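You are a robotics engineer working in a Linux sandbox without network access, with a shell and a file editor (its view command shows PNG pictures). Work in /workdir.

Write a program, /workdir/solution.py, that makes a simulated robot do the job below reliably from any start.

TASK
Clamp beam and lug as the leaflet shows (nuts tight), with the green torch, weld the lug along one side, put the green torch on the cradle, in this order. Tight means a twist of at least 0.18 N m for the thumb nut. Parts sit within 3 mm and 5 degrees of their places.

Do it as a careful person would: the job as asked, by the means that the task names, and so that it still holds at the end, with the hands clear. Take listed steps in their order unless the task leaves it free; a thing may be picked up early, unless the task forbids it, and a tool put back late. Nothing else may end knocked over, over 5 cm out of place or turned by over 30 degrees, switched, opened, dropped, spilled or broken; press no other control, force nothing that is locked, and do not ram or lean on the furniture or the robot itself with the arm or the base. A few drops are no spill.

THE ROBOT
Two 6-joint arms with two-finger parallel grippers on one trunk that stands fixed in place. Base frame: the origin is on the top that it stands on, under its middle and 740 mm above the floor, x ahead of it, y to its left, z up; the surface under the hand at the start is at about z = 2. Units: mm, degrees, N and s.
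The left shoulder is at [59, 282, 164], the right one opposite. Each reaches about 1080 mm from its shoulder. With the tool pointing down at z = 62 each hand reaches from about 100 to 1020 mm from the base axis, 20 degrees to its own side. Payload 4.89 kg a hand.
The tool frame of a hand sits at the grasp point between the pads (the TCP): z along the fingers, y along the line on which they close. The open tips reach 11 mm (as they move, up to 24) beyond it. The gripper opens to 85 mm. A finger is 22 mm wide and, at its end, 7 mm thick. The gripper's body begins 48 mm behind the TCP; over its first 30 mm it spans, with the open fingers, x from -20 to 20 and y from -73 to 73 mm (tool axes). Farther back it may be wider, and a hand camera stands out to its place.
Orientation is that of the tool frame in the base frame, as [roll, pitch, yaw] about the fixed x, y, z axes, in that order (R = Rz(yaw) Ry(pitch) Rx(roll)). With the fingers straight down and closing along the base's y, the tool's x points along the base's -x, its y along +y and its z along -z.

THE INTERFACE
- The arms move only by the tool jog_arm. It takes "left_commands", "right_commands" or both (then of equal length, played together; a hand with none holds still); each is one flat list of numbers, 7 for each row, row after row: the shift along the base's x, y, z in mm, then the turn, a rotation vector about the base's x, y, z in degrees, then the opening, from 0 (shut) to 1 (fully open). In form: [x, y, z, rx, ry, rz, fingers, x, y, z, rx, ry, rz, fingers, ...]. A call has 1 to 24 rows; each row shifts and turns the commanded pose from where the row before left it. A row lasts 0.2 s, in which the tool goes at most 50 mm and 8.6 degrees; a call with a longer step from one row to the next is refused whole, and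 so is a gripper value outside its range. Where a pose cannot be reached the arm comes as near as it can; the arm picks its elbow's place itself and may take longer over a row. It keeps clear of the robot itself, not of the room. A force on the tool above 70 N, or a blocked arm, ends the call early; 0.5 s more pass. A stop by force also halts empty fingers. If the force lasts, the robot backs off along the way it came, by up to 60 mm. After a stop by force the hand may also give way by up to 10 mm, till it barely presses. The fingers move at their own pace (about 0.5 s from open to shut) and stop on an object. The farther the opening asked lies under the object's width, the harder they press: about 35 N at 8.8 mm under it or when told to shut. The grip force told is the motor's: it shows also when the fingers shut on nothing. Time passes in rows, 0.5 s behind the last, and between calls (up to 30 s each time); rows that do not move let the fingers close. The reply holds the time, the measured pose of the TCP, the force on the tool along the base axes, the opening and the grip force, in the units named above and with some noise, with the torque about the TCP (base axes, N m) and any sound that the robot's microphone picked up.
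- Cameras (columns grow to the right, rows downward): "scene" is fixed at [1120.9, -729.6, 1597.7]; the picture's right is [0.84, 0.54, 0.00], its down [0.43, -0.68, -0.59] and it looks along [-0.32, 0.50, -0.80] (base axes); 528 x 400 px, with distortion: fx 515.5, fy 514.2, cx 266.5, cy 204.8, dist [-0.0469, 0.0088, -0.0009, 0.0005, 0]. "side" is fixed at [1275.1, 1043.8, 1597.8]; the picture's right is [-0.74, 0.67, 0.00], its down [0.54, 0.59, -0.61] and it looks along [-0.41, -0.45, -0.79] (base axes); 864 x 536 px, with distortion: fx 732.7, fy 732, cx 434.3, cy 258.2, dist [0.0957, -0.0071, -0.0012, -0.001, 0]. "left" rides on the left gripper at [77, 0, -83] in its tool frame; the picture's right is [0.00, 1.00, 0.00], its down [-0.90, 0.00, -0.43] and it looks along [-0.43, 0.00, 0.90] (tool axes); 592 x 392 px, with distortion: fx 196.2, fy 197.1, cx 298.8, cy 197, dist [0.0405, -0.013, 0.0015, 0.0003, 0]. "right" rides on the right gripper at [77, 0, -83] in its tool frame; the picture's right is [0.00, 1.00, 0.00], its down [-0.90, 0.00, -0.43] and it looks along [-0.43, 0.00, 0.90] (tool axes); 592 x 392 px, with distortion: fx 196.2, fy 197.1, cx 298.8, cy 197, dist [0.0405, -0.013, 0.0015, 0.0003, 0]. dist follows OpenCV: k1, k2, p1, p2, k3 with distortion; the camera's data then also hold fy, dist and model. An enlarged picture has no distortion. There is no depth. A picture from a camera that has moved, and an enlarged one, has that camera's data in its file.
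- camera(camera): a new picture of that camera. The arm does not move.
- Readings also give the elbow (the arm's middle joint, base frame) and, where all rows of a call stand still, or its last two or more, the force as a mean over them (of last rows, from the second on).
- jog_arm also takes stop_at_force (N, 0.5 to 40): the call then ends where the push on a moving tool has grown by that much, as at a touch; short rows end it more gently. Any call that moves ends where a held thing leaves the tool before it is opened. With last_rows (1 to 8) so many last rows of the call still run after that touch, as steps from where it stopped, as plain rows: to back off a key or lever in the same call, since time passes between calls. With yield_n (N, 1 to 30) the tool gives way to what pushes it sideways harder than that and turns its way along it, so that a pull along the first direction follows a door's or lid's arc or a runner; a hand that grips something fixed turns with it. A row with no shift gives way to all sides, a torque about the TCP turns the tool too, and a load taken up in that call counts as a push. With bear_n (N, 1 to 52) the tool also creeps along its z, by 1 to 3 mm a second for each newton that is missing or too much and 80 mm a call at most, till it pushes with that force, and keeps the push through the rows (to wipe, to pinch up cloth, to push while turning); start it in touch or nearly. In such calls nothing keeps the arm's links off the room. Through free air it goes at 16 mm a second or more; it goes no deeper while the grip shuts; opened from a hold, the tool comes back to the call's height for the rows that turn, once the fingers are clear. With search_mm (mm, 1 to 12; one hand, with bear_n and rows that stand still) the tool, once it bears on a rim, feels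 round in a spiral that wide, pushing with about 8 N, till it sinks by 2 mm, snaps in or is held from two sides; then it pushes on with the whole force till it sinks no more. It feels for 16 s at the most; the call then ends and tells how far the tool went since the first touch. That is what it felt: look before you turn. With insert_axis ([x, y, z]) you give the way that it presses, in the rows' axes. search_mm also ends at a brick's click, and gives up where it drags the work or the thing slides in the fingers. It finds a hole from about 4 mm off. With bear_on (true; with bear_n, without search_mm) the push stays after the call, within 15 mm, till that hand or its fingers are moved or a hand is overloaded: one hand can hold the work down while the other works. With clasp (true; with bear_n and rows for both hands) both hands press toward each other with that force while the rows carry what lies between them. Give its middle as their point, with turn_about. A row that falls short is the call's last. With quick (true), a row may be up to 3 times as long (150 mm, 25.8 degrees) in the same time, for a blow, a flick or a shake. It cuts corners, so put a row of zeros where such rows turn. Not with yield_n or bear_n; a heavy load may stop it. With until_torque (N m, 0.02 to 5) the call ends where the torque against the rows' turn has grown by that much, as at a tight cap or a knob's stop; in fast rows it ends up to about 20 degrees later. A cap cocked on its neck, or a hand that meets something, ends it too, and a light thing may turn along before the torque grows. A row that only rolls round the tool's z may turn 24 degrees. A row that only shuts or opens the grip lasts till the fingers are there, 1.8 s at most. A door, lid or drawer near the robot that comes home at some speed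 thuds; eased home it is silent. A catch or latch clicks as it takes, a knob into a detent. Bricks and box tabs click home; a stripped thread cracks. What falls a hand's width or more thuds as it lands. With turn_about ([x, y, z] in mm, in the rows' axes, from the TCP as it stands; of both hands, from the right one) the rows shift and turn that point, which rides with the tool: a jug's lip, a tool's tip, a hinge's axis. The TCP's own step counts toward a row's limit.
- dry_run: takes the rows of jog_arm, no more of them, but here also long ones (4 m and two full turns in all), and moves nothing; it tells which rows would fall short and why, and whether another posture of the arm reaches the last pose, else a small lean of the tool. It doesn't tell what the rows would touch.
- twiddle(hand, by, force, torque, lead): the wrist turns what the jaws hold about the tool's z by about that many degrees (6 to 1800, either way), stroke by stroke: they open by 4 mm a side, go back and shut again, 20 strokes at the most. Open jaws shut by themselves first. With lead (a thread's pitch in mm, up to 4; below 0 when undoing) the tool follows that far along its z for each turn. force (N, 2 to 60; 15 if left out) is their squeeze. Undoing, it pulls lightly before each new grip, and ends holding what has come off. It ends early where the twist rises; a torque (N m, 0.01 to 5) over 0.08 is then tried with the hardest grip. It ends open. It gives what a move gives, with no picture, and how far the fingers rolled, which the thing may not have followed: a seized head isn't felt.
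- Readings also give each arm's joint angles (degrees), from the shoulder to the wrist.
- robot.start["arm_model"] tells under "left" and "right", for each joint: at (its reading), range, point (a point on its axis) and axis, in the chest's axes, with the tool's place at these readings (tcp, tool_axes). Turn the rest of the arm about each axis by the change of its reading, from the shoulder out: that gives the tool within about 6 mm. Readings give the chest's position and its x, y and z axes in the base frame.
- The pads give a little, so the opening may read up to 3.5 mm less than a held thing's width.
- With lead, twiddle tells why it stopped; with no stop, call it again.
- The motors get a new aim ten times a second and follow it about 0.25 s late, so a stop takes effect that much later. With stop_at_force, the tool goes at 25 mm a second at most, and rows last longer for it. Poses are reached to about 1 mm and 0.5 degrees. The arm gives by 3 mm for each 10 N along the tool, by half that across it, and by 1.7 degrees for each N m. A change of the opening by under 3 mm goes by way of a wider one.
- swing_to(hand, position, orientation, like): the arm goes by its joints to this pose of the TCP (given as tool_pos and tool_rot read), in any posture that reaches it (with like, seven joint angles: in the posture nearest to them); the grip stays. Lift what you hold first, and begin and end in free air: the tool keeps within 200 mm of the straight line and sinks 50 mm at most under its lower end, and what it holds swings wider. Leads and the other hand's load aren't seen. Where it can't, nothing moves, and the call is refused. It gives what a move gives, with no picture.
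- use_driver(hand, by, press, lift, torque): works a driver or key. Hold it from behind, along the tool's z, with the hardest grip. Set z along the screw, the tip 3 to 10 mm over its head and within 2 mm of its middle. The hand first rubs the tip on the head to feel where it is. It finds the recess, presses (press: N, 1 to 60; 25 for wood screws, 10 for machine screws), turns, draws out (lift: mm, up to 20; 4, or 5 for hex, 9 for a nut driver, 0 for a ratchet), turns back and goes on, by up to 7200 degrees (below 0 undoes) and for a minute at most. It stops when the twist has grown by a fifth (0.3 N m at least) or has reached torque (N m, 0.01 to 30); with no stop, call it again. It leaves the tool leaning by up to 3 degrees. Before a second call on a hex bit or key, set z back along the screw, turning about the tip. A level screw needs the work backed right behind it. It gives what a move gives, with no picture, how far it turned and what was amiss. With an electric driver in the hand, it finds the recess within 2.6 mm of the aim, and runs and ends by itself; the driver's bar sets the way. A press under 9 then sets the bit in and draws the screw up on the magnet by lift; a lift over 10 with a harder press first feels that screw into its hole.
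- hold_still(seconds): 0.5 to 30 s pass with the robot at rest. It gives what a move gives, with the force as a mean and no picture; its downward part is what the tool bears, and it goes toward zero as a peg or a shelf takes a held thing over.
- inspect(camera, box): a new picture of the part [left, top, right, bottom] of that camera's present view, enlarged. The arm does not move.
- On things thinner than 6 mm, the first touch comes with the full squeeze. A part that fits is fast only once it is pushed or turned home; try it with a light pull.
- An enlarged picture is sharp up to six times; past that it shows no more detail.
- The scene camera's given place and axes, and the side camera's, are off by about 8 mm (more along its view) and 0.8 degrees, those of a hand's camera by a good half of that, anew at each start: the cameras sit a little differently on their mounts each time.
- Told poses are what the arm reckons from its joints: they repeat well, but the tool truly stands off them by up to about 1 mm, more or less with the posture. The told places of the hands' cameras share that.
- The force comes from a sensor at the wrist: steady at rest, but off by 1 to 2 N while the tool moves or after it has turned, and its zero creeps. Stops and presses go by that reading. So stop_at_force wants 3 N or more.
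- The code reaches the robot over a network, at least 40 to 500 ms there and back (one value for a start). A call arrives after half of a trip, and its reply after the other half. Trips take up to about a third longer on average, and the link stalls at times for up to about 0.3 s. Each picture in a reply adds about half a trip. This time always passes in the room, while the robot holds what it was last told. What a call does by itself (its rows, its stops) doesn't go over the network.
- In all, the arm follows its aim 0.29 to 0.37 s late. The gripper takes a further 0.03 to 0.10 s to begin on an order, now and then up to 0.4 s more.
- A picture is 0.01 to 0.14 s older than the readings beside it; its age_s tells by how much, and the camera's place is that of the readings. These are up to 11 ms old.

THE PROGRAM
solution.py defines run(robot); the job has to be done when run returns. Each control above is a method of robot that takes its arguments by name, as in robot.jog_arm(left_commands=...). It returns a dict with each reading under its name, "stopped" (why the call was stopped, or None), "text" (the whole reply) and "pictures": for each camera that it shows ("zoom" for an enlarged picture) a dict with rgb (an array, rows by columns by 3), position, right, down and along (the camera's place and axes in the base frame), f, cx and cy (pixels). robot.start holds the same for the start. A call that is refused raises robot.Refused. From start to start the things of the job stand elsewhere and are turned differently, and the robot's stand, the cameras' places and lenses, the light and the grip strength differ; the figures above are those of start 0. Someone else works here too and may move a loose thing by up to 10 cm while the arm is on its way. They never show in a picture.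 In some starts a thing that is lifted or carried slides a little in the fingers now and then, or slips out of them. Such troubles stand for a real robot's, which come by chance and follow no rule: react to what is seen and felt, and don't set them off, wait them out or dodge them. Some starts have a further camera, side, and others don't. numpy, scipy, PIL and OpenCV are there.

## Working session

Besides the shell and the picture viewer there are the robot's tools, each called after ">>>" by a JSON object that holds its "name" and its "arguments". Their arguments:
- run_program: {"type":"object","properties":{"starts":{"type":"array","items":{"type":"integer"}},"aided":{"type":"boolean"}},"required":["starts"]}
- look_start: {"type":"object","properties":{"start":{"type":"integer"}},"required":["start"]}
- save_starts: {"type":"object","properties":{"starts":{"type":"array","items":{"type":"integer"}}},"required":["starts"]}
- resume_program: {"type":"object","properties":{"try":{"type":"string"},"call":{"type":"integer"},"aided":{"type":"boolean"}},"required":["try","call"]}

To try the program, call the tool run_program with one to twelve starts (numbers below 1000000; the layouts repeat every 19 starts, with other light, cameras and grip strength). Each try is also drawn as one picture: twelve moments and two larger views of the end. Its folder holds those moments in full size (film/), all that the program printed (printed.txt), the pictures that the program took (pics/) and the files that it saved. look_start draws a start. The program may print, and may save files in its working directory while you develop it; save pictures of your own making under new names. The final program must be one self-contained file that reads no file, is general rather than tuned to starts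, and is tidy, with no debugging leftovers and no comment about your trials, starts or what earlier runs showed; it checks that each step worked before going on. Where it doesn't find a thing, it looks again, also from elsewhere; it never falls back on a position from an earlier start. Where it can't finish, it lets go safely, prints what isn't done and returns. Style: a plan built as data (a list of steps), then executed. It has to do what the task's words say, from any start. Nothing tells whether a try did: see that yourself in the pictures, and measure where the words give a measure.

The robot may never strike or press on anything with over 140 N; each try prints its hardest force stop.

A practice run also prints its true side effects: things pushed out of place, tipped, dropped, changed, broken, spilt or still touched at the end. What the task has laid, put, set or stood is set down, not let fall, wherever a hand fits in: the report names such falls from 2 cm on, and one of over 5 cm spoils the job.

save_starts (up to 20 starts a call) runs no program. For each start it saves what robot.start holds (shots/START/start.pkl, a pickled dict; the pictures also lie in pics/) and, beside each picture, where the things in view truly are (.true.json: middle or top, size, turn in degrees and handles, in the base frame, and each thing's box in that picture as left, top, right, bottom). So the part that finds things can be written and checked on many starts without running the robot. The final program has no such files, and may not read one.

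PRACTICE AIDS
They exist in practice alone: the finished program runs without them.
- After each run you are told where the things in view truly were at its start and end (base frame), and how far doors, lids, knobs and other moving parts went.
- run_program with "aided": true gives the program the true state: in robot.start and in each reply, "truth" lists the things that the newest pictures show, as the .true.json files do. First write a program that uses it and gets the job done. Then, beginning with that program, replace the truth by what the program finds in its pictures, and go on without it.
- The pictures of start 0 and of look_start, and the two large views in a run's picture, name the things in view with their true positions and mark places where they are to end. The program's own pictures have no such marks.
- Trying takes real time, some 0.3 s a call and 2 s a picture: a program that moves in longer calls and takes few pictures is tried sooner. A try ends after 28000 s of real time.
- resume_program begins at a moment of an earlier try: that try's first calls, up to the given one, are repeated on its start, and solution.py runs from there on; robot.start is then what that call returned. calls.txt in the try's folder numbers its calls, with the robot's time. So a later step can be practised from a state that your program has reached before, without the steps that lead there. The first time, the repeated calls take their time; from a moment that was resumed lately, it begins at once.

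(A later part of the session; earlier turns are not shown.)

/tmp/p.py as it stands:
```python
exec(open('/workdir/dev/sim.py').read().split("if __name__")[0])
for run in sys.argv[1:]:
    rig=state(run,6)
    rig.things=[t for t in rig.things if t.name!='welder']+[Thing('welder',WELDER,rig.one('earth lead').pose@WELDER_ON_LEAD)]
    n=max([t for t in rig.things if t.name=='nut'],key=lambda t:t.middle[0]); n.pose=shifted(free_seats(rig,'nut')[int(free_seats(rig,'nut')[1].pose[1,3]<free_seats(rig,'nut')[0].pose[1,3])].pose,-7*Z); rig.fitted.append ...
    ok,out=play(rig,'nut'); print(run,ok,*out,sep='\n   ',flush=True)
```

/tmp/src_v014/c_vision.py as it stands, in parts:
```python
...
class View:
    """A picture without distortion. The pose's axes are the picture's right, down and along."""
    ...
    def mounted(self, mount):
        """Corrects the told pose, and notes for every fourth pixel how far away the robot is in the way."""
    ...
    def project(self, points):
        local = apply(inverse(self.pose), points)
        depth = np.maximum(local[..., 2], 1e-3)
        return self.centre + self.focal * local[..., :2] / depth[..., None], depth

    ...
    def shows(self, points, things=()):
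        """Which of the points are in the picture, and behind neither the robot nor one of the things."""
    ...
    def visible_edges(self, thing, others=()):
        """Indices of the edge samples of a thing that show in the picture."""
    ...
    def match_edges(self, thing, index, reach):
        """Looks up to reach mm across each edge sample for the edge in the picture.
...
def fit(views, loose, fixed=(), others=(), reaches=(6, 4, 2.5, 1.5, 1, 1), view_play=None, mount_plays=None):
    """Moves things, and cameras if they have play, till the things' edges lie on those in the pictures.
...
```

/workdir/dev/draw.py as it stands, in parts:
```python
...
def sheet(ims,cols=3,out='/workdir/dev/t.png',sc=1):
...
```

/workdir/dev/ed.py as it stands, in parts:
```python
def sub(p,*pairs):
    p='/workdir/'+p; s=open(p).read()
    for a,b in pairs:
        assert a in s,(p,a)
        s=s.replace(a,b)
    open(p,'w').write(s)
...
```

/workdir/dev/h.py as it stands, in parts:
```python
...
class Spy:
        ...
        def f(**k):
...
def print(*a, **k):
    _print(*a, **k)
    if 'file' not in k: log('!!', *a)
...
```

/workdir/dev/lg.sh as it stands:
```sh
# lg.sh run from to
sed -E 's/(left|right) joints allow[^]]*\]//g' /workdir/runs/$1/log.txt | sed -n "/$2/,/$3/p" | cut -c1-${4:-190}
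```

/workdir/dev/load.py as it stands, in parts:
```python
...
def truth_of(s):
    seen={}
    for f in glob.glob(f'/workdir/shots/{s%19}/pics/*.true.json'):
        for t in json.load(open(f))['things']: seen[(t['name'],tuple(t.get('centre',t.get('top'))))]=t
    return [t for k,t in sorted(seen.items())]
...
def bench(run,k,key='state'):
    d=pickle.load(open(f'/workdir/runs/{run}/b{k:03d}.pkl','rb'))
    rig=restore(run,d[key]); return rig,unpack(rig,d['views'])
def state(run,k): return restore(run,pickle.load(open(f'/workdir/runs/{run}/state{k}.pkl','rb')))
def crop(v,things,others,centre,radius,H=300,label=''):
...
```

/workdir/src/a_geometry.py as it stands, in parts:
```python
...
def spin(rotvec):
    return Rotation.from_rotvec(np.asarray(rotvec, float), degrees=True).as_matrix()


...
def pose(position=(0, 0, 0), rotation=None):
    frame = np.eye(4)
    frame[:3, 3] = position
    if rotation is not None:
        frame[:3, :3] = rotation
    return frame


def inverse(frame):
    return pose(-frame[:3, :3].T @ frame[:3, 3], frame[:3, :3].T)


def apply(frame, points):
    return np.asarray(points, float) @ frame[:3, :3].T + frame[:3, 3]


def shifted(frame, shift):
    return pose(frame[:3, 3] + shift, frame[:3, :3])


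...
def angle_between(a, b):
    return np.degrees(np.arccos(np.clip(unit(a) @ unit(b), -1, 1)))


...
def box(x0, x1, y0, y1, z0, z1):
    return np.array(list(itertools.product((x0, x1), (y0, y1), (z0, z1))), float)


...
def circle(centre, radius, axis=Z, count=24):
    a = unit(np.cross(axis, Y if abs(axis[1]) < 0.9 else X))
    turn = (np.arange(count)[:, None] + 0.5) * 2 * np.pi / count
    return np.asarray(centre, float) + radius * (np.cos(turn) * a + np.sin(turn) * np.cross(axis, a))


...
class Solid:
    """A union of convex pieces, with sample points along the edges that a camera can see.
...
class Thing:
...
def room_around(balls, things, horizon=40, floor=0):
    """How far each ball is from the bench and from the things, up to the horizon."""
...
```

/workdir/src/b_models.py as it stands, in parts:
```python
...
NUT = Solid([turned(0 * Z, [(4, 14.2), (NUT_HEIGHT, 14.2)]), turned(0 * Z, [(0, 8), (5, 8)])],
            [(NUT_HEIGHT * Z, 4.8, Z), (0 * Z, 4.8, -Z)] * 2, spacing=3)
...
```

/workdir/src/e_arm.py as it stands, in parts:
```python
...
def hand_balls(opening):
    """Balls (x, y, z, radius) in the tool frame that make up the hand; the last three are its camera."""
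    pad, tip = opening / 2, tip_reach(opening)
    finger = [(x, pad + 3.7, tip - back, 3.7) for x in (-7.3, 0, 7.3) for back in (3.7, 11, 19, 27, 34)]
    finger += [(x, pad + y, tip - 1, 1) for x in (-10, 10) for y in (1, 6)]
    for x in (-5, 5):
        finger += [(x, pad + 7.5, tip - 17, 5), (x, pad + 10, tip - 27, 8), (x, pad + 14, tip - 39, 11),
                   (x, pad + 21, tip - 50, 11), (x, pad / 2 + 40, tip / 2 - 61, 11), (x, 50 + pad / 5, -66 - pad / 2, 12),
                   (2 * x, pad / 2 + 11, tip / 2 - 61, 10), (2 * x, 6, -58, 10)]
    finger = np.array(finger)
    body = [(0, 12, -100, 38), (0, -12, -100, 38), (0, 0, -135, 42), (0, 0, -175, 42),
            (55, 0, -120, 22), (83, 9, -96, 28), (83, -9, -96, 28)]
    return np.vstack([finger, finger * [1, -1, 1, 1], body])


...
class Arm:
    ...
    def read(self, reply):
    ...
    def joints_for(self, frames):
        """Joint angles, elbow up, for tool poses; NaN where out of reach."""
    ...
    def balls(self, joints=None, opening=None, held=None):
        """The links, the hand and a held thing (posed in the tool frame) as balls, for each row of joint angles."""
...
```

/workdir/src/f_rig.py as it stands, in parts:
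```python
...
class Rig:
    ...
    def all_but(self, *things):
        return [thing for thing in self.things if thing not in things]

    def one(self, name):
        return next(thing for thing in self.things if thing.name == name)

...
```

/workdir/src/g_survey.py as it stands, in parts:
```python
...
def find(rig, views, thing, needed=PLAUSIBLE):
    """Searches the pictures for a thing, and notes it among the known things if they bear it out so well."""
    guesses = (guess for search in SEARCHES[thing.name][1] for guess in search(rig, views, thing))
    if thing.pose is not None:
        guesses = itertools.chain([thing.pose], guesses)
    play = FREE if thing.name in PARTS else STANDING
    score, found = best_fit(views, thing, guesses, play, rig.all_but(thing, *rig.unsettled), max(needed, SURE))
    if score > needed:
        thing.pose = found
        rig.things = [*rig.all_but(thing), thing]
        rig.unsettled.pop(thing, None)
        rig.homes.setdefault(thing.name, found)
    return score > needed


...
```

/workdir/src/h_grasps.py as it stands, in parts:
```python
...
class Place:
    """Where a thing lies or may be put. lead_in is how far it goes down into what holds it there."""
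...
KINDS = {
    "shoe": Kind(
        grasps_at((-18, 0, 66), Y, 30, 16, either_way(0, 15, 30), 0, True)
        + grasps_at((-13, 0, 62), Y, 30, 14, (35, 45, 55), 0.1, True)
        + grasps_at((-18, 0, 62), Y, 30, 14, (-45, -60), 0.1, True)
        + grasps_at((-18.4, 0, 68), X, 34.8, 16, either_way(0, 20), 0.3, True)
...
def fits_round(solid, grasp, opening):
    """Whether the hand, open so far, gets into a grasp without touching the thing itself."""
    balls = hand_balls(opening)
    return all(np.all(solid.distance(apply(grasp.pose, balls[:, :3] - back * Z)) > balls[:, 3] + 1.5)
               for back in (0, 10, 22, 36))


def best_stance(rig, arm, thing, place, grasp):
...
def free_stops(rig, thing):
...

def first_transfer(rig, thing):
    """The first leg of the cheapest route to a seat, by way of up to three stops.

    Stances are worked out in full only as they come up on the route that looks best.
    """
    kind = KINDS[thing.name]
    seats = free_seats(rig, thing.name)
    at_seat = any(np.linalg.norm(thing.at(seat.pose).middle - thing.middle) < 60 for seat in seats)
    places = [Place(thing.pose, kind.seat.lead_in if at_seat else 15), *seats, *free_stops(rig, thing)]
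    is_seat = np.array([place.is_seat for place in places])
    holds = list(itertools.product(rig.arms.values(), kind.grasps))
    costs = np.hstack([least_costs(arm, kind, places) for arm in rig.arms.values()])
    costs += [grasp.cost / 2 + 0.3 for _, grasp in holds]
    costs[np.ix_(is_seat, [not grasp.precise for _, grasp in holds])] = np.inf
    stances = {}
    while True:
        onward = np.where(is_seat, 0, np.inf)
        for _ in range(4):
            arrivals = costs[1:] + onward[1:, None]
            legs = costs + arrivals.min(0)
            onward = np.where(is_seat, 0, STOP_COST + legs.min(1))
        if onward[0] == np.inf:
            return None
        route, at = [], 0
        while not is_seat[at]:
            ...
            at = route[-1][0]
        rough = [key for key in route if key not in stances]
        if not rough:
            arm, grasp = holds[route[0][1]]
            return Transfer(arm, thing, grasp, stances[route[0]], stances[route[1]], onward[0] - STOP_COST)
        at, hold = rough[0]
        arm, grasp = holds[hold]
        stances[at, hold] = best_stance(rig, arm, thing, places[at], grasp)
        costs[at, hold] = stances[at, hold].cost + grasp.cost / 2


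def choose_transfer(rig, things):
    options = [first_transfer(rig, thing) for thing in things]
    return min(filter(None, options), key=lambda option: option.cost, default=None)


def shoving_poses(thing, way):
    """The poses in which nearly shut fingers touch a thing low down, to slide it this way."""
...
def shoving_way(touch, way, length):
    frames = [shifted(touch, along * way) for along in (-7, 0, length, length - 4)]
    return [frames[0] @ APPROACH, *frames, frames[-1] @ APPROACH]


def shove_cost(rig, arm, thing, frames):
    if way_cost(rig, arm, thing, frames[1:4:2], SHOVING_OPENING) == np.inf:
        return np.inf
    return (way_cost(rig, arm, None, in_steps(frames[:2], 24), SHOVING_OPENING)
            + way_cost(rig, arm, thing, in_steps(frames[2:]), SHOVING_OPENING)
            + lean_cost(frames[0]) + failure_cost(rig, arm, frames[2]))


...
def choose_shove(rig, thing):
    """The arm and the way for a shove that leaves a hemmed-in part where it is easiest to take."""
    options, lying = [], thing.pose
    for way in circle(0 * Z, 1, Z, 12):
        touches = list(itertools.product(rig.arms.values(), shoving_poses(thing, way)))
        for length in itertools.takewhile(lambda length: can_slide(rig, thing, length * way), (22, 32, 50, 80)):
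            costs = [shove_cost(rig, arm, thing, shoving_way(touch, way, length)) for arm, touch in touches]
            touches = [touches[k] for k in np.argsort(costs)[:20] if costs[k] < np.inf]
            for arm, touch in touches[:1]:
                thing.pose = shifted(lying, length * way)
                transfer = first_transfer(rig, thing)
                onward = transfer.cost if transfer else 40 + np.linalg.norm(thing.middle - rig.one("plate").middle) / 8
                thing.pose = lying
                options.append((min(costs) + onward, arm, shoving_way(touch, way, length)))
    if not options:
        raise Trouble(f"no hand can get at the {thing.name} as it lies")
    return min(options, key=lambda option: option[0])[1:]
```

```bash
cd /workdir && for s in 58 59 61 64 74; do tail -n1 runs/018_start$s/log.txt; done; sh dev/lg.sh 018_start74 "PLAN nut SHOVE" "missed the nut" 175 | grep -v "^ B"; grep -E "PLAN lug|find lug" runs/018_start74/log.txt | head -4; grep -E "PLAN lug|find lug|DROP lug" runs/018_start64/log.txt | cut -c1-130 | head -24; grep -E "DROP|find (lug|torch)|PLAN (lug|torch)" runs/018_start58/log.txt | cut -c1-130
```

```text
END call 640 1326s
END call 760 3079s
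END call 483 3997s
END call 1222 6270s
END call 689 1851s
 PLAN nut SHOVE [462. 500.   8.]
  477 735.2s push/set_fingers l [318.7 276.5 448.4] e[-0.1 -0.3 -0.1] F[0.4 0.5 0.4] T[-0.03 0.05 -0.07] o6.7 g0.1
  478 738.9s push/travel l [479.8 591.0 64.2] e[0.4 0.4 -0.3] F[-2.0 -4.2 -2.4] T[-0.01 0.0 -0.07] o6.7 g0.1
  480 744.7s push/feel_to l [449.2 538.2 30.4] e[0.1 0.1 0.9] F[0.7 0.3 0.2] T[0.0 0.03 -0.07] o6.7 g0.0
  482 747.3s push/feel_to l [453.3 533.2 30.2] e[-0.8 0.1 0.7] F[-0.1 0.2 -0.2] T[-0.03 0.03 0.02] o6.7 g0.0
  484 750.9s push/feel_to l [469.2 518.8 30.4] e[-0.4 1.2 0.9] F[-2.0 1.7 0.8] T[-0.02 -0.15 0.17] o6.4 g0.0
  485 753.4s push/withdraw l [494.7 574.9 66.3] e[-1.4 0.5 0.8] F[-0.2 -0.3 0.2] T[0.04 -0.06 0.0] o6.7 g0.0
  486 757.4s park/travel l [318.5 276.8 449.1] e[-0.3 0.0 0.7] F[3.0 4.5 2.5] T[-0.54 0.48 -0.14] o6.7 g0.2
 find card True 6 views [271.2 284.4   0. ] h9.1 t0.0 0.75/1041 1s
 find nut True 10 views [474.1 484.1  -0. ] h-15.1 t0.0 0.79/538 1s
 PLAN nut [474. 484.   8.] left w29 STOP to [660. 115.   0.] h10.0 t0.0 cost 12.5 (5.3 2.2) lean 45 45 16s
  497 779.4s take/set_fingers l [318.3 277.0 448.8] e[-0.5 0.2 0.3] F[2.7 5.0 2.3] T[-0.62 0.41 -0.12] o38.7 g0.1
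  498 784.4s take/travel l [507.0 436.3 77.8] e[-0.7 0.4 0.6] F[2.5 5.9 2.3] T[-0.74 0.14 0.64] o38.7 g0.0
 M58 nut True [474.4 483.1  -0.5] h-55.1 t0.0 moved [ 0.34 -0.98 -0.45] [-0. -0.  0.] ri 0.40/80 le 0.70/73 si 0.71/57
  503 787.9s take/move l [508.1 436.0 76.8] e[0.1 1.0 0.0] F[2.4 5.8 2.4] T[-0.76 0.14 0.63] o38.7 g0.0
  505 793.7s take/feel_to l [479.0 475.0 26.7] e[-0.7 -0.6 -0.6] F[-0.6 0.1 0.1] T[-0.02 -0.07 -0.03] o38.7 g0.2
  506 795.0s take/set_fingers l [479.0 474.9 26.8] e[-0.6 -0.6 -0.4] F[-0.8 -0.4 0.5] T[-0.01 -0.08 -0.05] o28.5 g27.0
  507 797.7s take/move l [506.3 434.6 46.0] e[-0.7 -0.1 -0.6] F[-0.7 0.1 -0.5] T[-0.04 -0.08 -0.05] o28.5 g27.5
  508 798.8s measure/measure l [506.3 434.7 46.0] e[0.0 0.0 0.0] F[-0.7 0.1 -0.6] T[-0.03 -0.08 -0.05] o28.5 g26.4
 M59 nut True [501.1 442.   17.6] h-55.0 t0.2 moved [-0.05 -0.24 -0.65] [ 0.  0. -0.] le 0.84/54 si 0.60/43
  511 803.9s lower/travel l [667.8 115.5 60.8] e[-1.0 -1.3 -0.6] F[0.1 0.6 -0.1] T[-0.03 -0.07 -0.03] o28.5 g26.6
  512 805.0s measure/measure l [667.9 115.8 60.8] e[0.0 0.0 0.0] F[0.2 0.2 0.1] T[0.01 -0.09 -0.08] o28.5 g26.5
 M60 nut True [659.  114.7  33.7] h10.1 t0.2 moved [-0.05  1.07  1.31] [-0.  0. -0.] ri 0.69/60 le 0.84/53
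  515 807.2s line_up/move l [668.4 115.3 34.8] e[-0.6 -0.7 -0.3] F[0.5 0.3 0.3] T[0.04 -0.09 -0.06] o28.5 g26.7
  516 808.3s measure/measure l [668.4 115.4 34.8] e[0.0 0.0 0.0] F[0.4 0.5 0.3] T[0.01 -0.1 -0.04] o28.5 g26.5
 M61 nut True [659.3 113.9   7.8] h10.1 t0.2 moved [-0.21 -0.26  0.07] [ 0. -0. -0.] sc 0.70/37 ri 0.64/60 le 0.84/54
  520 810.4s lower/move l [668.9 116.2 31.2] e[-0.3 -0.2 -0.8] F[0.3 0.4 0.1] T[-0.01 -0.11 -0.05] o28.5 g27.1
  521 811.5s lower/feel_to l [668.9 116.2 31.3] e[0.0 0.0 0.0] F[0.4 0.4 0.1] T[-0.01 -0.08 -0.05] o28.5 g26.8
  522 813.9s lower/feel_to l [668.9 116.2 27.0] e[-0.3 -0.2 2.5] F[-0.2 -0.3 0.6] T[0.04 0.01 -0.03] o28.5 g27.2 stopped in row 7 (left hand): the force on the tool changed by
  523 815.2s let_go/set_fingers l [668.9 116.2 26.8] e[0.0 0.0 -0.2] F[0.0 -0.5 0.2] T[0.06 -0.04 -0.05] o85.1 g0.1
  524 817.7s let_go/withdraw l [716.8 125.3 76.7] e[-0.7 0.3 0.1] F[0.0 -0.3 0.1] T[0.04 -0.03 -0.07] o85.1 g0.1
  525 821.9s park/travel l [318.5 276.1 448.1] e[-0.3 -0.7 -0.3] F[-0.2 -1.3 -1.1] T[0.22 -0.07 0.01] o85.1 g0.0
 find nut True 10 views [659.7 114.6  -0. ] h-45.4 t0.2 0.87/740 0s
 PLAN nut [660. 115.   8.] left w29  to [490.2 320.2 147. ] h-0.0 t0.0 cost 0.5 (0.5 0.0) lean 0 0 2s
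  536 827.0s take/set_fingers l [318.7 276.2 448.0] e[-0.1 -0.5 -0.4] F[-0.1 -1.7 -0.8] T[0.3 -0.06 0.01] o47.4 g0.1
  537 830.8s take/travel l [659.4 114.6 98.5] e[-0.1 -0.2 -0.3] F[-1.4 -2.0 -1.2] T[0.29 -0.2 0.06] o47.4 g0.2
 M63 nut True [660.1 114.6   0.2] h-35.4 t0.2 moved [ 0.4  -0.08  0.16] [ 0. -0. -0.] sc 0.74/75 ri 0.63/75 le 0.76/74 si 0.75/75
  543 834.2s take/move l [659.3 114.7 98.8] e[-0.6 -0.1 -0.2] F[-1.5 -2.4 -1.6] T[0.33 -0.22 0.04] o47.4 g0.0
  545 840.0s take/feel_to l [659.9 114.5 28.7] e[-0.1 -0.1 -0.3] F[0.6 -0.2 -0.2] T[0.04 0.1 0.02] o47.4 g0.0
  546 841.5s take/set_fingers l [659.9 114.5 28.7] e[-0.1 -0.1 -0.2] F[0.4 -0.3 0.1] T[0.07 0.07 0.02] o0.0 g21.7
!! screw the second nut tight: the fingers missed the nut
 find lug True 14 views [389.8 459.6   7.7] h90.5 t0.3 0.68/1458 0s
 PLAN lug [390. 460.  49.] left w6  to [490.1 200.2 132. ] h-90.0 t0.0 cost 0.5 (0.0 0.5) lean 0 0 0s
 find lug True 9 views [410.1 421.4  27. ] h111.8 t106.8 0.83/1000 19s
 PLAN lug SHOVE [446. 437.  15.]
 find lug True 14 views [389.2 459.6   7.7] h90.5 t0.2 0.65/1613 0s
 PLAN lug [389. 459.  49.] left w6  to [489.  200.2 132. ] h90.0 t0.0 cost 0.7 (0.0 0.6) lean 0 0 1s
 DROP lug from [387.5 458.6  53.4] h-97.0 t7.6
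!! set the lug into the forks: TEST DROP lug
 find lug True 9 views [512.6 684.5  15. ] h149.6 t98.5 0.83/911 7s
 PLAN lug [492. 650.   9.] left w64 STOP to [659.  329.1   3. ] h-0.0 t90.0 cost 19.9 (0.5 2.9) lean 22 30 4s
 find lug True 10 views [658.6 330.4   1.8] h-0.3 t89.7 0.87/1723 0s
 PLAN lug SHOVE [659. 371.   2.]
 find lug True 10 views [665.2 257.1   1.7] h16.0 t89.7 0.86/1715 7s
 PLAN lug SHOVE [654. 297.   2.]
 find lug True 10 views [675.6 187.6   2.1] h35.8 t89.8 0.88/1575 5s
 PLAN lug SHOVE [652. 221.   2.]
 find lug True 10 views [662.4 170.2   2.3] h48.1 t89.7 0.86/1465 7s
 PLAN lug SHOVE [632. 198.   3.]
 find lug True 10 views [673.5 195.    2. ] h60.7 t89.8 0.84/1513 7s
 PLAN lug SHOVE [638. 215.   2.]
 find lug True 10 views [674.1 175.6   2. ] h72.4 t89.8 0.84/1508 6s
 PLAN lug SHOVE [635. 188.   2.]
 find lug True 10 views [679.4 157.5   2.2] h74.1 t89.8 0.85/1560 7s
 PLAN lug SHOVE [640. 169.   2.]
 find lug True 10 views [680.1 188.1   2. ] h77.4 t89.8 0.89/1532 7s
 PLAN lug SHOVE [640. 197.   2.]
 find lug True 10 views [680.5 215.    2. ] h75.0 t89.8 0.87/1505 6s
 PLAN lug SHOVE [641. 226.   2.]
 find lug True 14 views [390.1 510.    7.5] h90.2 t0.6 0.68/1241 0s
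 find torch True 14 views [526.1 569.4  84.7] h-155.0 t0.4 0.66/3145 1s
 PLAN lug [390. 510.  48.] left w6  to [490.5 249.5 132. ] h90.0 t0.0 cost 1.3 (0.7 0.6) lean 16 15 1s
 DROP lug from [399.7 505.6  55.2] h-84.4 t13.4
!! set the lug into the forks: TEST DROP lug
 find lug True 9 views [366.1 523.8  10.6] h99.5 t87.1 0.83/1128 6s
 PLAN lug [326. 517.  13.] left w64 STOP to [660.5 208.4   3. ] h-0.0 t90.0 cost 19.7 (0.5 2.9) lean 33 30 2s
 find lug True 10 views [660.9 208.7   2.7] h-0.1 t90.0 0.88/1628 0s
 PLAN lug [661. 250.   3.] left w64 STOP to [390.6 509.5   8. ] h90.1 t0.0 cost 10.8 (4.2 1.2) lean 45 45 0s
 find lug True 9 views [390.3 510.2   8.2] h90.1 t0.4 0.72/1037 0s
 PLAN lug [390. 510.  49.] left w6  to [490.5 249.5 132. ] h-90.0 t0.0 cost 0.5 (0.0 0.4) lean 0 0 0s
 DROP torch from [525.4 569.4 120.7] h-152.3 t8.8
!! weld the lug along one side: TEST DROP torch
 find torch True 9 views [526.9 568.8  84.8] h-154.1 t0.1 0.68/2549 1s
```

```bash
cd /workdir && cat > /tmp/w2.py <<'E'
exec(open('/workdir/dev/load.py').read())
print([t for t in truth_of(17) if 'trigger' in t['name']][:1])
rig,views=bench('018_start74',1,'end'); t=rig.one('torch'); print(apply(inverse(t.pose),[551,552,85]))
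c=apply(t.pose,[-55,-10,0])
good=sorted([v for v in views if v.shows(c[None]).all()],key=lambda v:-v.focal/v.project(c)[1]*(apply(inverse(t.pose),v.pose[:3,3])[1]<0))
ims=[crop(v,[t],rig.things,c,60,330) for v in good[:3]]
rig=state('018_start74',7); n=[x for x in rig.all_but(*rig.fitted) if x.name=='nut'][0]; a=rig.arms['left']; way=spin(315*Z)@X
T=list(shoving_poses(n,way)); costs=[shove_cost(rig,a,n,shoving_way(x,way,22)) for x in T]; f=shoving_way(T[np.argmin(costs)],way,22)[3]
b=a.balls(a.joints_for(f),6)[0]; r=room_around(b,[rig.one('torch')],floor=-99); print(f.round(2),[(int(k-35),r[k].round(1),apply(inverse(t.pose),b[k,:3]).round()) for k in np.argsort(r)[:4]])
sheet(ims,3)
E
python /tmp/w2.py; ls runs/018_start74/pics | head -3; ls runs/018_start74/film
```

```text
[]
[-36.61 -19.05   0.08]
[[ -0.87   0.25  -0.43 469.62]
 [  0.5    0.43  -0.75 517.59]
 [ -0.    -0.87  -0.5   29.52]
 [  0.     0.     0.     1.  ]] [(57, np.float64(6.7), array([ 41., -24., -22.])), (56, np.float64(6.9), array([ 46., -20., -34.])), (55, np.float64(8.7), array([ 53., -15., -43.])), (71, np.float64(9.7), array([-14., -68.,   5.]))]
000_left.json
000_left.png
000_right.json
00_0s.png
01_38s.png
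02_89s.png
03_130s.png
04_185s.png
05_234s.png
06_330s.png
07_412s.png
08_567s.png
09_867s.png
10_1020s.png
11_1165s.png
```

View /workdir/dev/t.png

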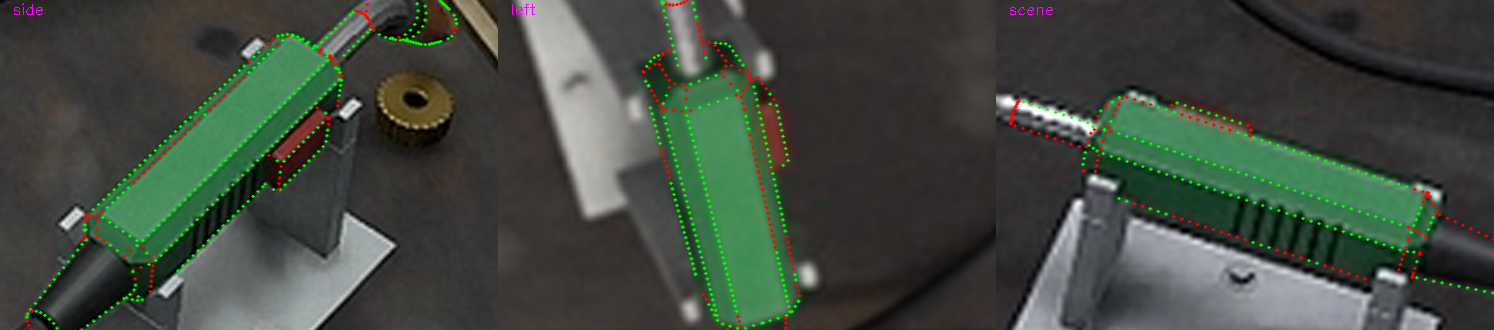

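```bash
cd /workdir; cat > solution.py <<'E'
def run(robot):
    r = robot.hold_still(seconds=1); print(r['left_tool_pos'], r['left_contact_force'], r['left_wrist_torque'])
    import numpy as np, cv2
    ims = []
    for c in ('side', 'scene'):
        p = robot.camera(camera=c)['pictures'][c]; d = np.array([520, 545, 70]) - p['position']
        u, v = p['cx'] + p['f'] * (d @ p['right']) / (d @ p['along']), p['cy'] + p['f'] * (d @ p['down']) / (d @ p['along'])
        h, w = np.array(p['rgb'].shape[:2]) / 10
        im = robot.inspect(camera=c, box=[u - w, v - h, u + w, v + h])['pictures']['zoom']['rgb']
        ims.append(cv2.resize(im[..., ::-1], (int(450 * w / h), 450)))
    cv2.imwrite('touch.png', np.hstack(ims))
E
```

```text
(no output)
```

>>> {"name": "resume_program", "arguments": {"try": "018_start74", "call": 484}}

```text
start 74: the program ran to its end; ended at 753 s after 5 calls; force stops 0; side effects: lw card was pushed out of place; lw nut1 is still touched; lw card is still touched; lw trigger is still touched; picture: runs/019_start74/film.png
truly, at the start (base frame, mm): beam shoe middle [723.0, -21.0, 30.0], turned 178.0 degrees; forked strap middle [693.0, -148.0, 24.0], turned -104.0 degrees; beam shoe middle [610.0, -84.0, 61.0], turned 90.0 degrees; forked strap middle [389.0, -153.0, 24.0], turned 69.0 degrees; narrow beam middle [684.0, 197.0, 40.0], turned 110.0 degrees; lifting lug middle [390.0, 460.0, 49.0], turned 90.0 degrees; thumb nut middle [659.0, 354.0, 9.0], turned 34.0 degrees; thumb nut middle [462.0, 500.0, 9.0], turned 179.0 degrees; green torch middle [553.0, 532.0, 63.0], turned 115.0 degrees; cradle top [553.0, 532.0, 69.0], turned 115.0 degrees; weld card middle [191.0, 280.0, 84.0], turned 90.0 degrees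; leaflet middle [189.0, -130.0, 133.0], turned 96.0 degrees; green torch trigger middle [551.0, 552.0, 85.0], slid to -0.0 (shut 0.0, open 5.0)
truly, at the end (base frame, mm): beam shoe middle [490.0, 306.0, 89.0], turned 90.0 degrees; forked strap middle [490.0, 279.0, 151.0], turned 90.0 degrees; beam shoe middle [490.0, 94.0, 89.0], turned -91.0 degrees; forked strap middle [490.0, 121.0, 151.0], turned -91.0 degrees; narrow beam middle [489.0, 200.0, 92.0], turned 90.0 degrees; lifting lug middle [390.0, 460.0, 49.0], turned 90.0 degrees; thumb nut middle [489.0, 80.0, 149.0], turned 81.0 degrees; thumb nut middle [474.0, 484.0, 9.0], turned 165.0 degrees; green torch middle [554.0, 532.0, 63.0], turned 115.0 degrees; cradle top [553.0, 532.0, 69.0], turned 115.0 degrees; green torch trigger middle [553.0, 549.0, 85.0], slid to 2.6 (shut 0.0, open 5.0); green torch lead middle [533.0, 774.0, 17.0]; weld card middle [283.0, 286.0, 90.0], turned 99.0 degrees; bench welder switch middle [296.0, 732.0, 188.0], turned to 90.0 degrees (shut 0.0, open 90.0); leaflet middle [189.0, -130.0, 133.0], turned 96.0 degrees
truly, parts that move: green torch trigger slides from 0 (shut) to 5 (open) mm: -0 at the start, -0 to 2.7 on the way, 2.6 at the end; bench welder switch turns from 0 (shut) to 90 (open) degrees: 90 at the start, 90 to 90 on the way, 90 at the end
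[469.2, 518.4, 30.3] [-2.1, 1.5, 0.6] [-0.03, -0.16, 0.18]
```

View /workdir/runs/019_start74/touch.png

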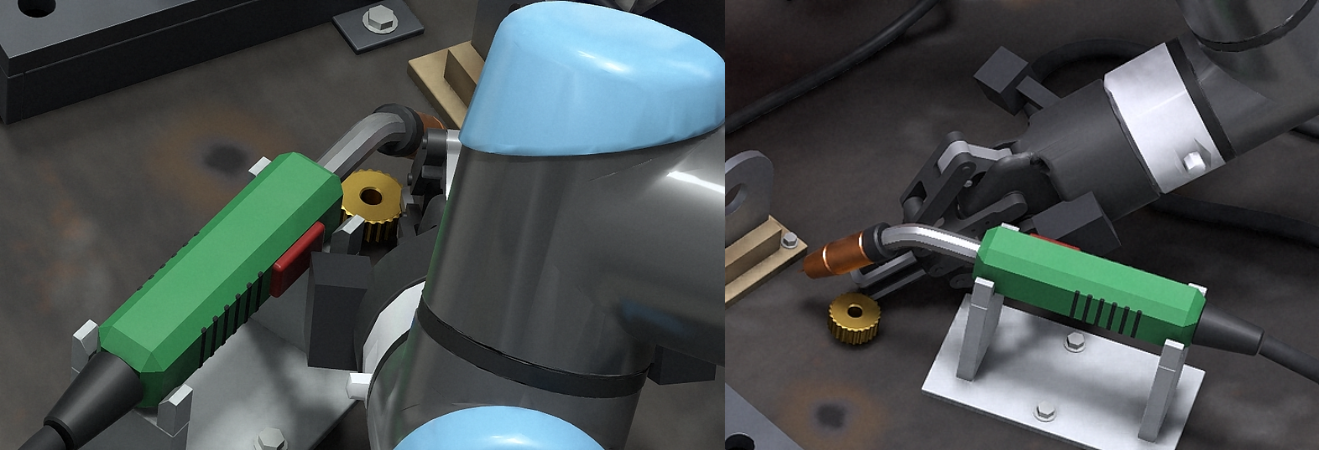

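```bash
cd /workdir; ls runs/019_start74/pics | tail -12; cat > /tmp/w2.py <<'E'
exec(open('/workdir/dev/load.py').read())
rig=state('018_start74',7)
fs=sorted(glob.glob('/workdir/runs/019_start74/pics/*zoom*.json'))[-2:]
views=[]
for f,c in zip(fs,('side','scene')):
    j=json.load(open(f)); j['rgb']=cv2.imread(f[:-5]+'.png')[...,::-1]
    views.append(View(c,j,[]).mounted(rig.mounts[c]))
fit(views,{},[rig.one('torch'),rig.one('cradle')],view_play=(5,5,5,1,1,1))
R=Rotation.from_matrix([[-0.87,0.25,-0.43],[0.5,0.43,-0.75],[0,-0.87,-0.5]]).as_matrix(); tool=pose([469.2,518.4,30.3],R)
def score(p):
    t=Thing('b',Solid([box(p[0],p[1],-p[2],p[2],p[3],p[4])],spacing=1.5),tool); tot=0
    for v in views:
        i=v.visible_edges(t,[rig.one('torch')]); _,_,m,c,ps=v.match_edges(t,i,2); tot+=np.sum(np.minimum(2*c,1)*np.exp(-(m/1.0)**2)-0.3)
    return tot
rng=np.random.default_rng(0); res=[]
for n in range(12):
    p=np.array([-52,-30,15,-130,-88.])+rng.normal(size=5)*4; b=score(p)
    for it in range(150):
        q=p+rng.normal(size=5)*2*(rng.uniform(size=5)<0.5); s=score(q)
        if s>b: p,b=q,s
    res.append((b,p))
res.sort(key=lambda r:-r[0]); print([(round(b),p.round()) for b,p in res[:3]]); p=res[0][1]
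t=Thing('b',Solid([box(p[0],p[1],-p[2],p[2],p[3],p[4])],spacing=1.5),tool); ims=[]
for v in views:
    im=v.rgb.copy()
    for b in hand_balls(6.4):
        if b[3]>9:
            px,d=v.project(apply(tool,b[:3])); cv2.circle(im,tuple(px.round().astype(int)),int(b[3]*v.focal/d),(255,255,0),1)
    v.rgb=im; ims.append(crop(v,[t],[],apply(tool,[0,0,-90]),100,450))
sheet(ims,2)
E
python /tmp/w2.py
```

```text
532_side.json
532_side.png
533_zoom.json
533_zoom.png
534_scene.json
534_scene.png
535_zoom.json
535_zoom.png
[(132, array([ -52.,  -30.,   16., -120.,  -85.])), (130, array([ -52.,  -30.,   16., -120.,  -86.])), (125, array([ -52.,  -30.,   16., -120.,  -85.]))]
```

View /workdir/dev/t.png

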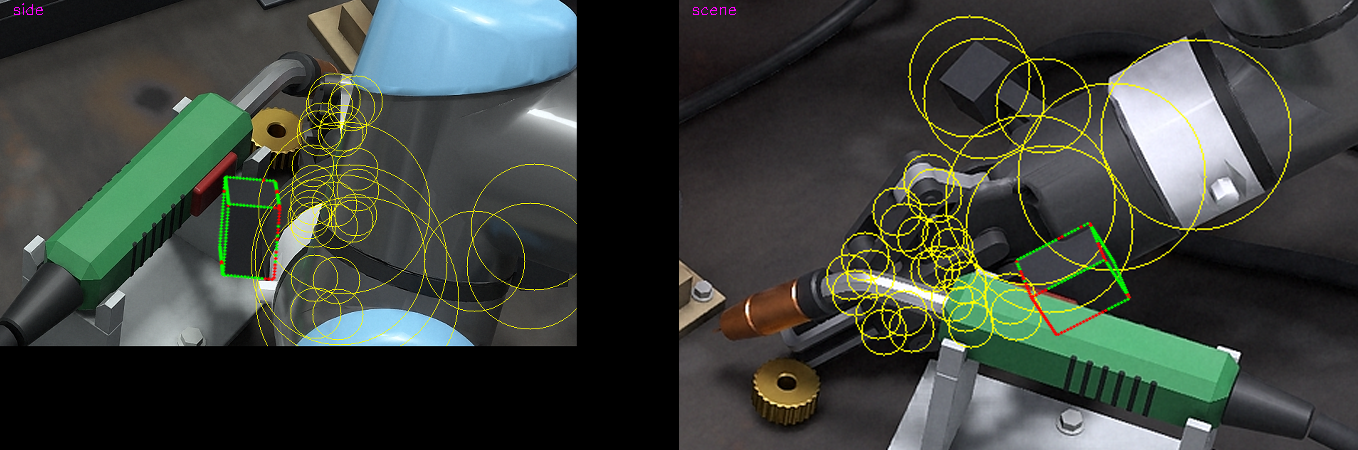

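```bash
cd /workdir && for s in 36 74 64 57 58 59 61 63; do echo $s $(stat -c %y runs/018_start$s/first.pkl | cut -c12-19) $(stat -c %y runs/018_start$s/log.txt | cut -c12-19) $(stat -c %y runs/018_start$s | cut -c12-19); done; python - <<'E'
exec(open('dev/ed.py').read())
sub('src/e_arm.py',("""    body = [(0, 12, -100, 38), (0, -12, -100, 38), (0, 0, -135, 42), (0, 0, -175, 42),
""","""    plug = [(-32, 0, -102, 22), (-44, 0, -168, 7), *itertools.product([-48], (-12, 12), (-89, -116), [6])]
    body = [(0, 12, -100, 38), (0, -12, -100, 38), (0, 0, -135, 42), (0, 0, -175, 42),
"""),("finger * [1, -1, 1, 1], body])","finger * [1, -1, 1, 1], plug, body])"))
sub('src/g_survey.py',("""        thing.pose = found
        rig.things = [*rig.all_but(thing), thing]
        rig.unsettled.pop(thing, None)
        rig.homes.setdefault(thing.name, found)
""","""        thing.pose = shifted(found, -min(apply(found, thing.solid.corners)[:, 2].min(), 0) * Z)
        rig.things = [*rig.all_but(thing), thing]
        rig.unsettled.pop(thing, None)
        rig.homes.setdefault(thing.name, thing.pose)
"""))
sub('src/h_grasps.py',('''def first_transfer(rig, thing):
    """The first leg of the cheapest route to a seat, by way of up to three stops.

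    Stances are worked out in full only as they come up on the route that looks best.
    """''','''def first_transfer(rig, thing, known):
    """The first leg of the cheapest route to a seat, by way of up to three stops.

    Stances are worked out in full only as they come up on the route that looks best.
    Those at the stops and seats are kept in known.
    """'''),
("""    stances = {}
    while True:
""","""    stances = dict(known)
    while True:
        for (at, hold), stance in stances.items():
            costs[at, hold] = stance.cost + holds[hold][1].cost / 2
"""),("""        costs[at, hold] = stances[at, hold].cost + grasp.cost / 2
""","""        if at:
            known[at, hold] = stances[at, hold]
"""),("[first_transfer(rig, thing) for thing in things]","[first_transfer(rig, thing, {}) for thing in things]"),
("options, lying = [], thing.pose","options, known, lying = [], {}, thing.pose"),("(22, 32, 50, 80)","(14, 22, 50)"),
("transfer = first_transfer(rig, thing)\n","transfer = first_transfer(rig, thing, known)\n"))
E
cat > /tmp/p7.py <<'E'
exec(open('/workdir/dev/load.py').read())
rig,_=bench('018_start57',69,'end')
n=[t for t in rig.all_but(*rig.fitted) if t.name=='nut' and t.pose[2,2]<0][0]; a=rig.arms['left']
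stops=[s for s in free_stops(rig,n) if abs(s.pose[2,2])<0.5]; print(len(stops))
for g in KINDS['nut'].grasps[1::2]:
    lean=angle_between(g.pose[:3,2],-Z)
    if lean<100: continue
    print(round(lean),[fits_round(NUT,g,o) for o in (47,39)],best_stance(rig,a,n,Place(n.pose,15),g).cost, np.sort([best_stance(rig,a,n,s,g).cost for s in stops[::3]])[:3])
E
(timeout 560 python /tmp/p.py 015_start36 015_start64 > /tmp/o1 2>&1 &) ; python /tmp/p7.py; sleep 100; cat /tmp/o1
```

```text
36 08:18:48 09:33:50 09:32:00
74 08:18:48 08:49:39 08:50:23
64 08:18:29 10:02:59 10:03:48
57 08:18:29 08:40:50 08:38:13
58 08:18:30 08:40:36 08:41:26
59 08:18:46 09:10:05 09:10:52
61 08:18:30 09:25:07 09:25:38
63 08:18:47 08:35:04 08:31:41
48
110 [True, True] inf [0.32 0.33 0.34]
180 [True, True] 2.5235555542642354 [inf inf inf]
135 [True, True] 2.3814455038772584 [inf inf inf]
155 [True, True] 1.6494332508235297 [inf inf inf]
```

```bash
cd /workdir; ls; ls src dev; wc -l src/*; cat /tmp/o1; nproc; ps aux | grep python | head
```

```text
dev
pics
runs
shots
solution.py
src
start0
dev:
build.py
cal.py
draw.py
dv.py
ed.py
h.py
kin.py
layouts.txt
lg.sh
lib0.py
load.py
m.py
m0.png
m1.png
m2.png
m3.png
m4.pkl
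mod1.py
mod2.py
mont.py
par.sh
pfit.py
show.py
sim.py
sum.py
t.png
t1.png
tile.py
x1.py
x2.py

src:
a_geometry.py
b_models.py
c_vision.py
d_search.py
e_arm.py
f_rig.py
g_survey.py
h_grasps.py
i_handling.py
j_weld.py
k_plan.py
  222 src/a_geometry.py
   70 src/b_models.py
  209 src/c_vision.py
  251 src/d_search.py
  128 src/e_arm.py
  229 src/f_rig.py
  144 src/g_survey.py
  354 src/h_grasps.py
  232 src/i_handling.py
  137 src/j_weld.py
   52 src/k_plan.py
 2028 total
015_start36
   True
   SHOVE left [  6. -21.   0.] lean 60 room [24.  4. 40.] 108s
   nut [468. 479.] l w29 STOP to [660. 370.   9.] dn[-0. -0. -1.] cost 12.1 (4.1 1.0) lean 25 25 22s 2 4 2
   nut [660. 370.] l w29  to [490. 320. 156.] dn[-0. -0. -1.] cost 0.5 (0.5 0.0) lean 0 0 1s 2 2 2
2
agent     7019  0.0  0.0   7696  3268 ?        S    10:38   0:00 timeout 560 python /tmp/p.py 015_start36 015_start64
agent     7049  0.0  0.0   4320  2624 ?        S    10:40   0:00 grep python
```

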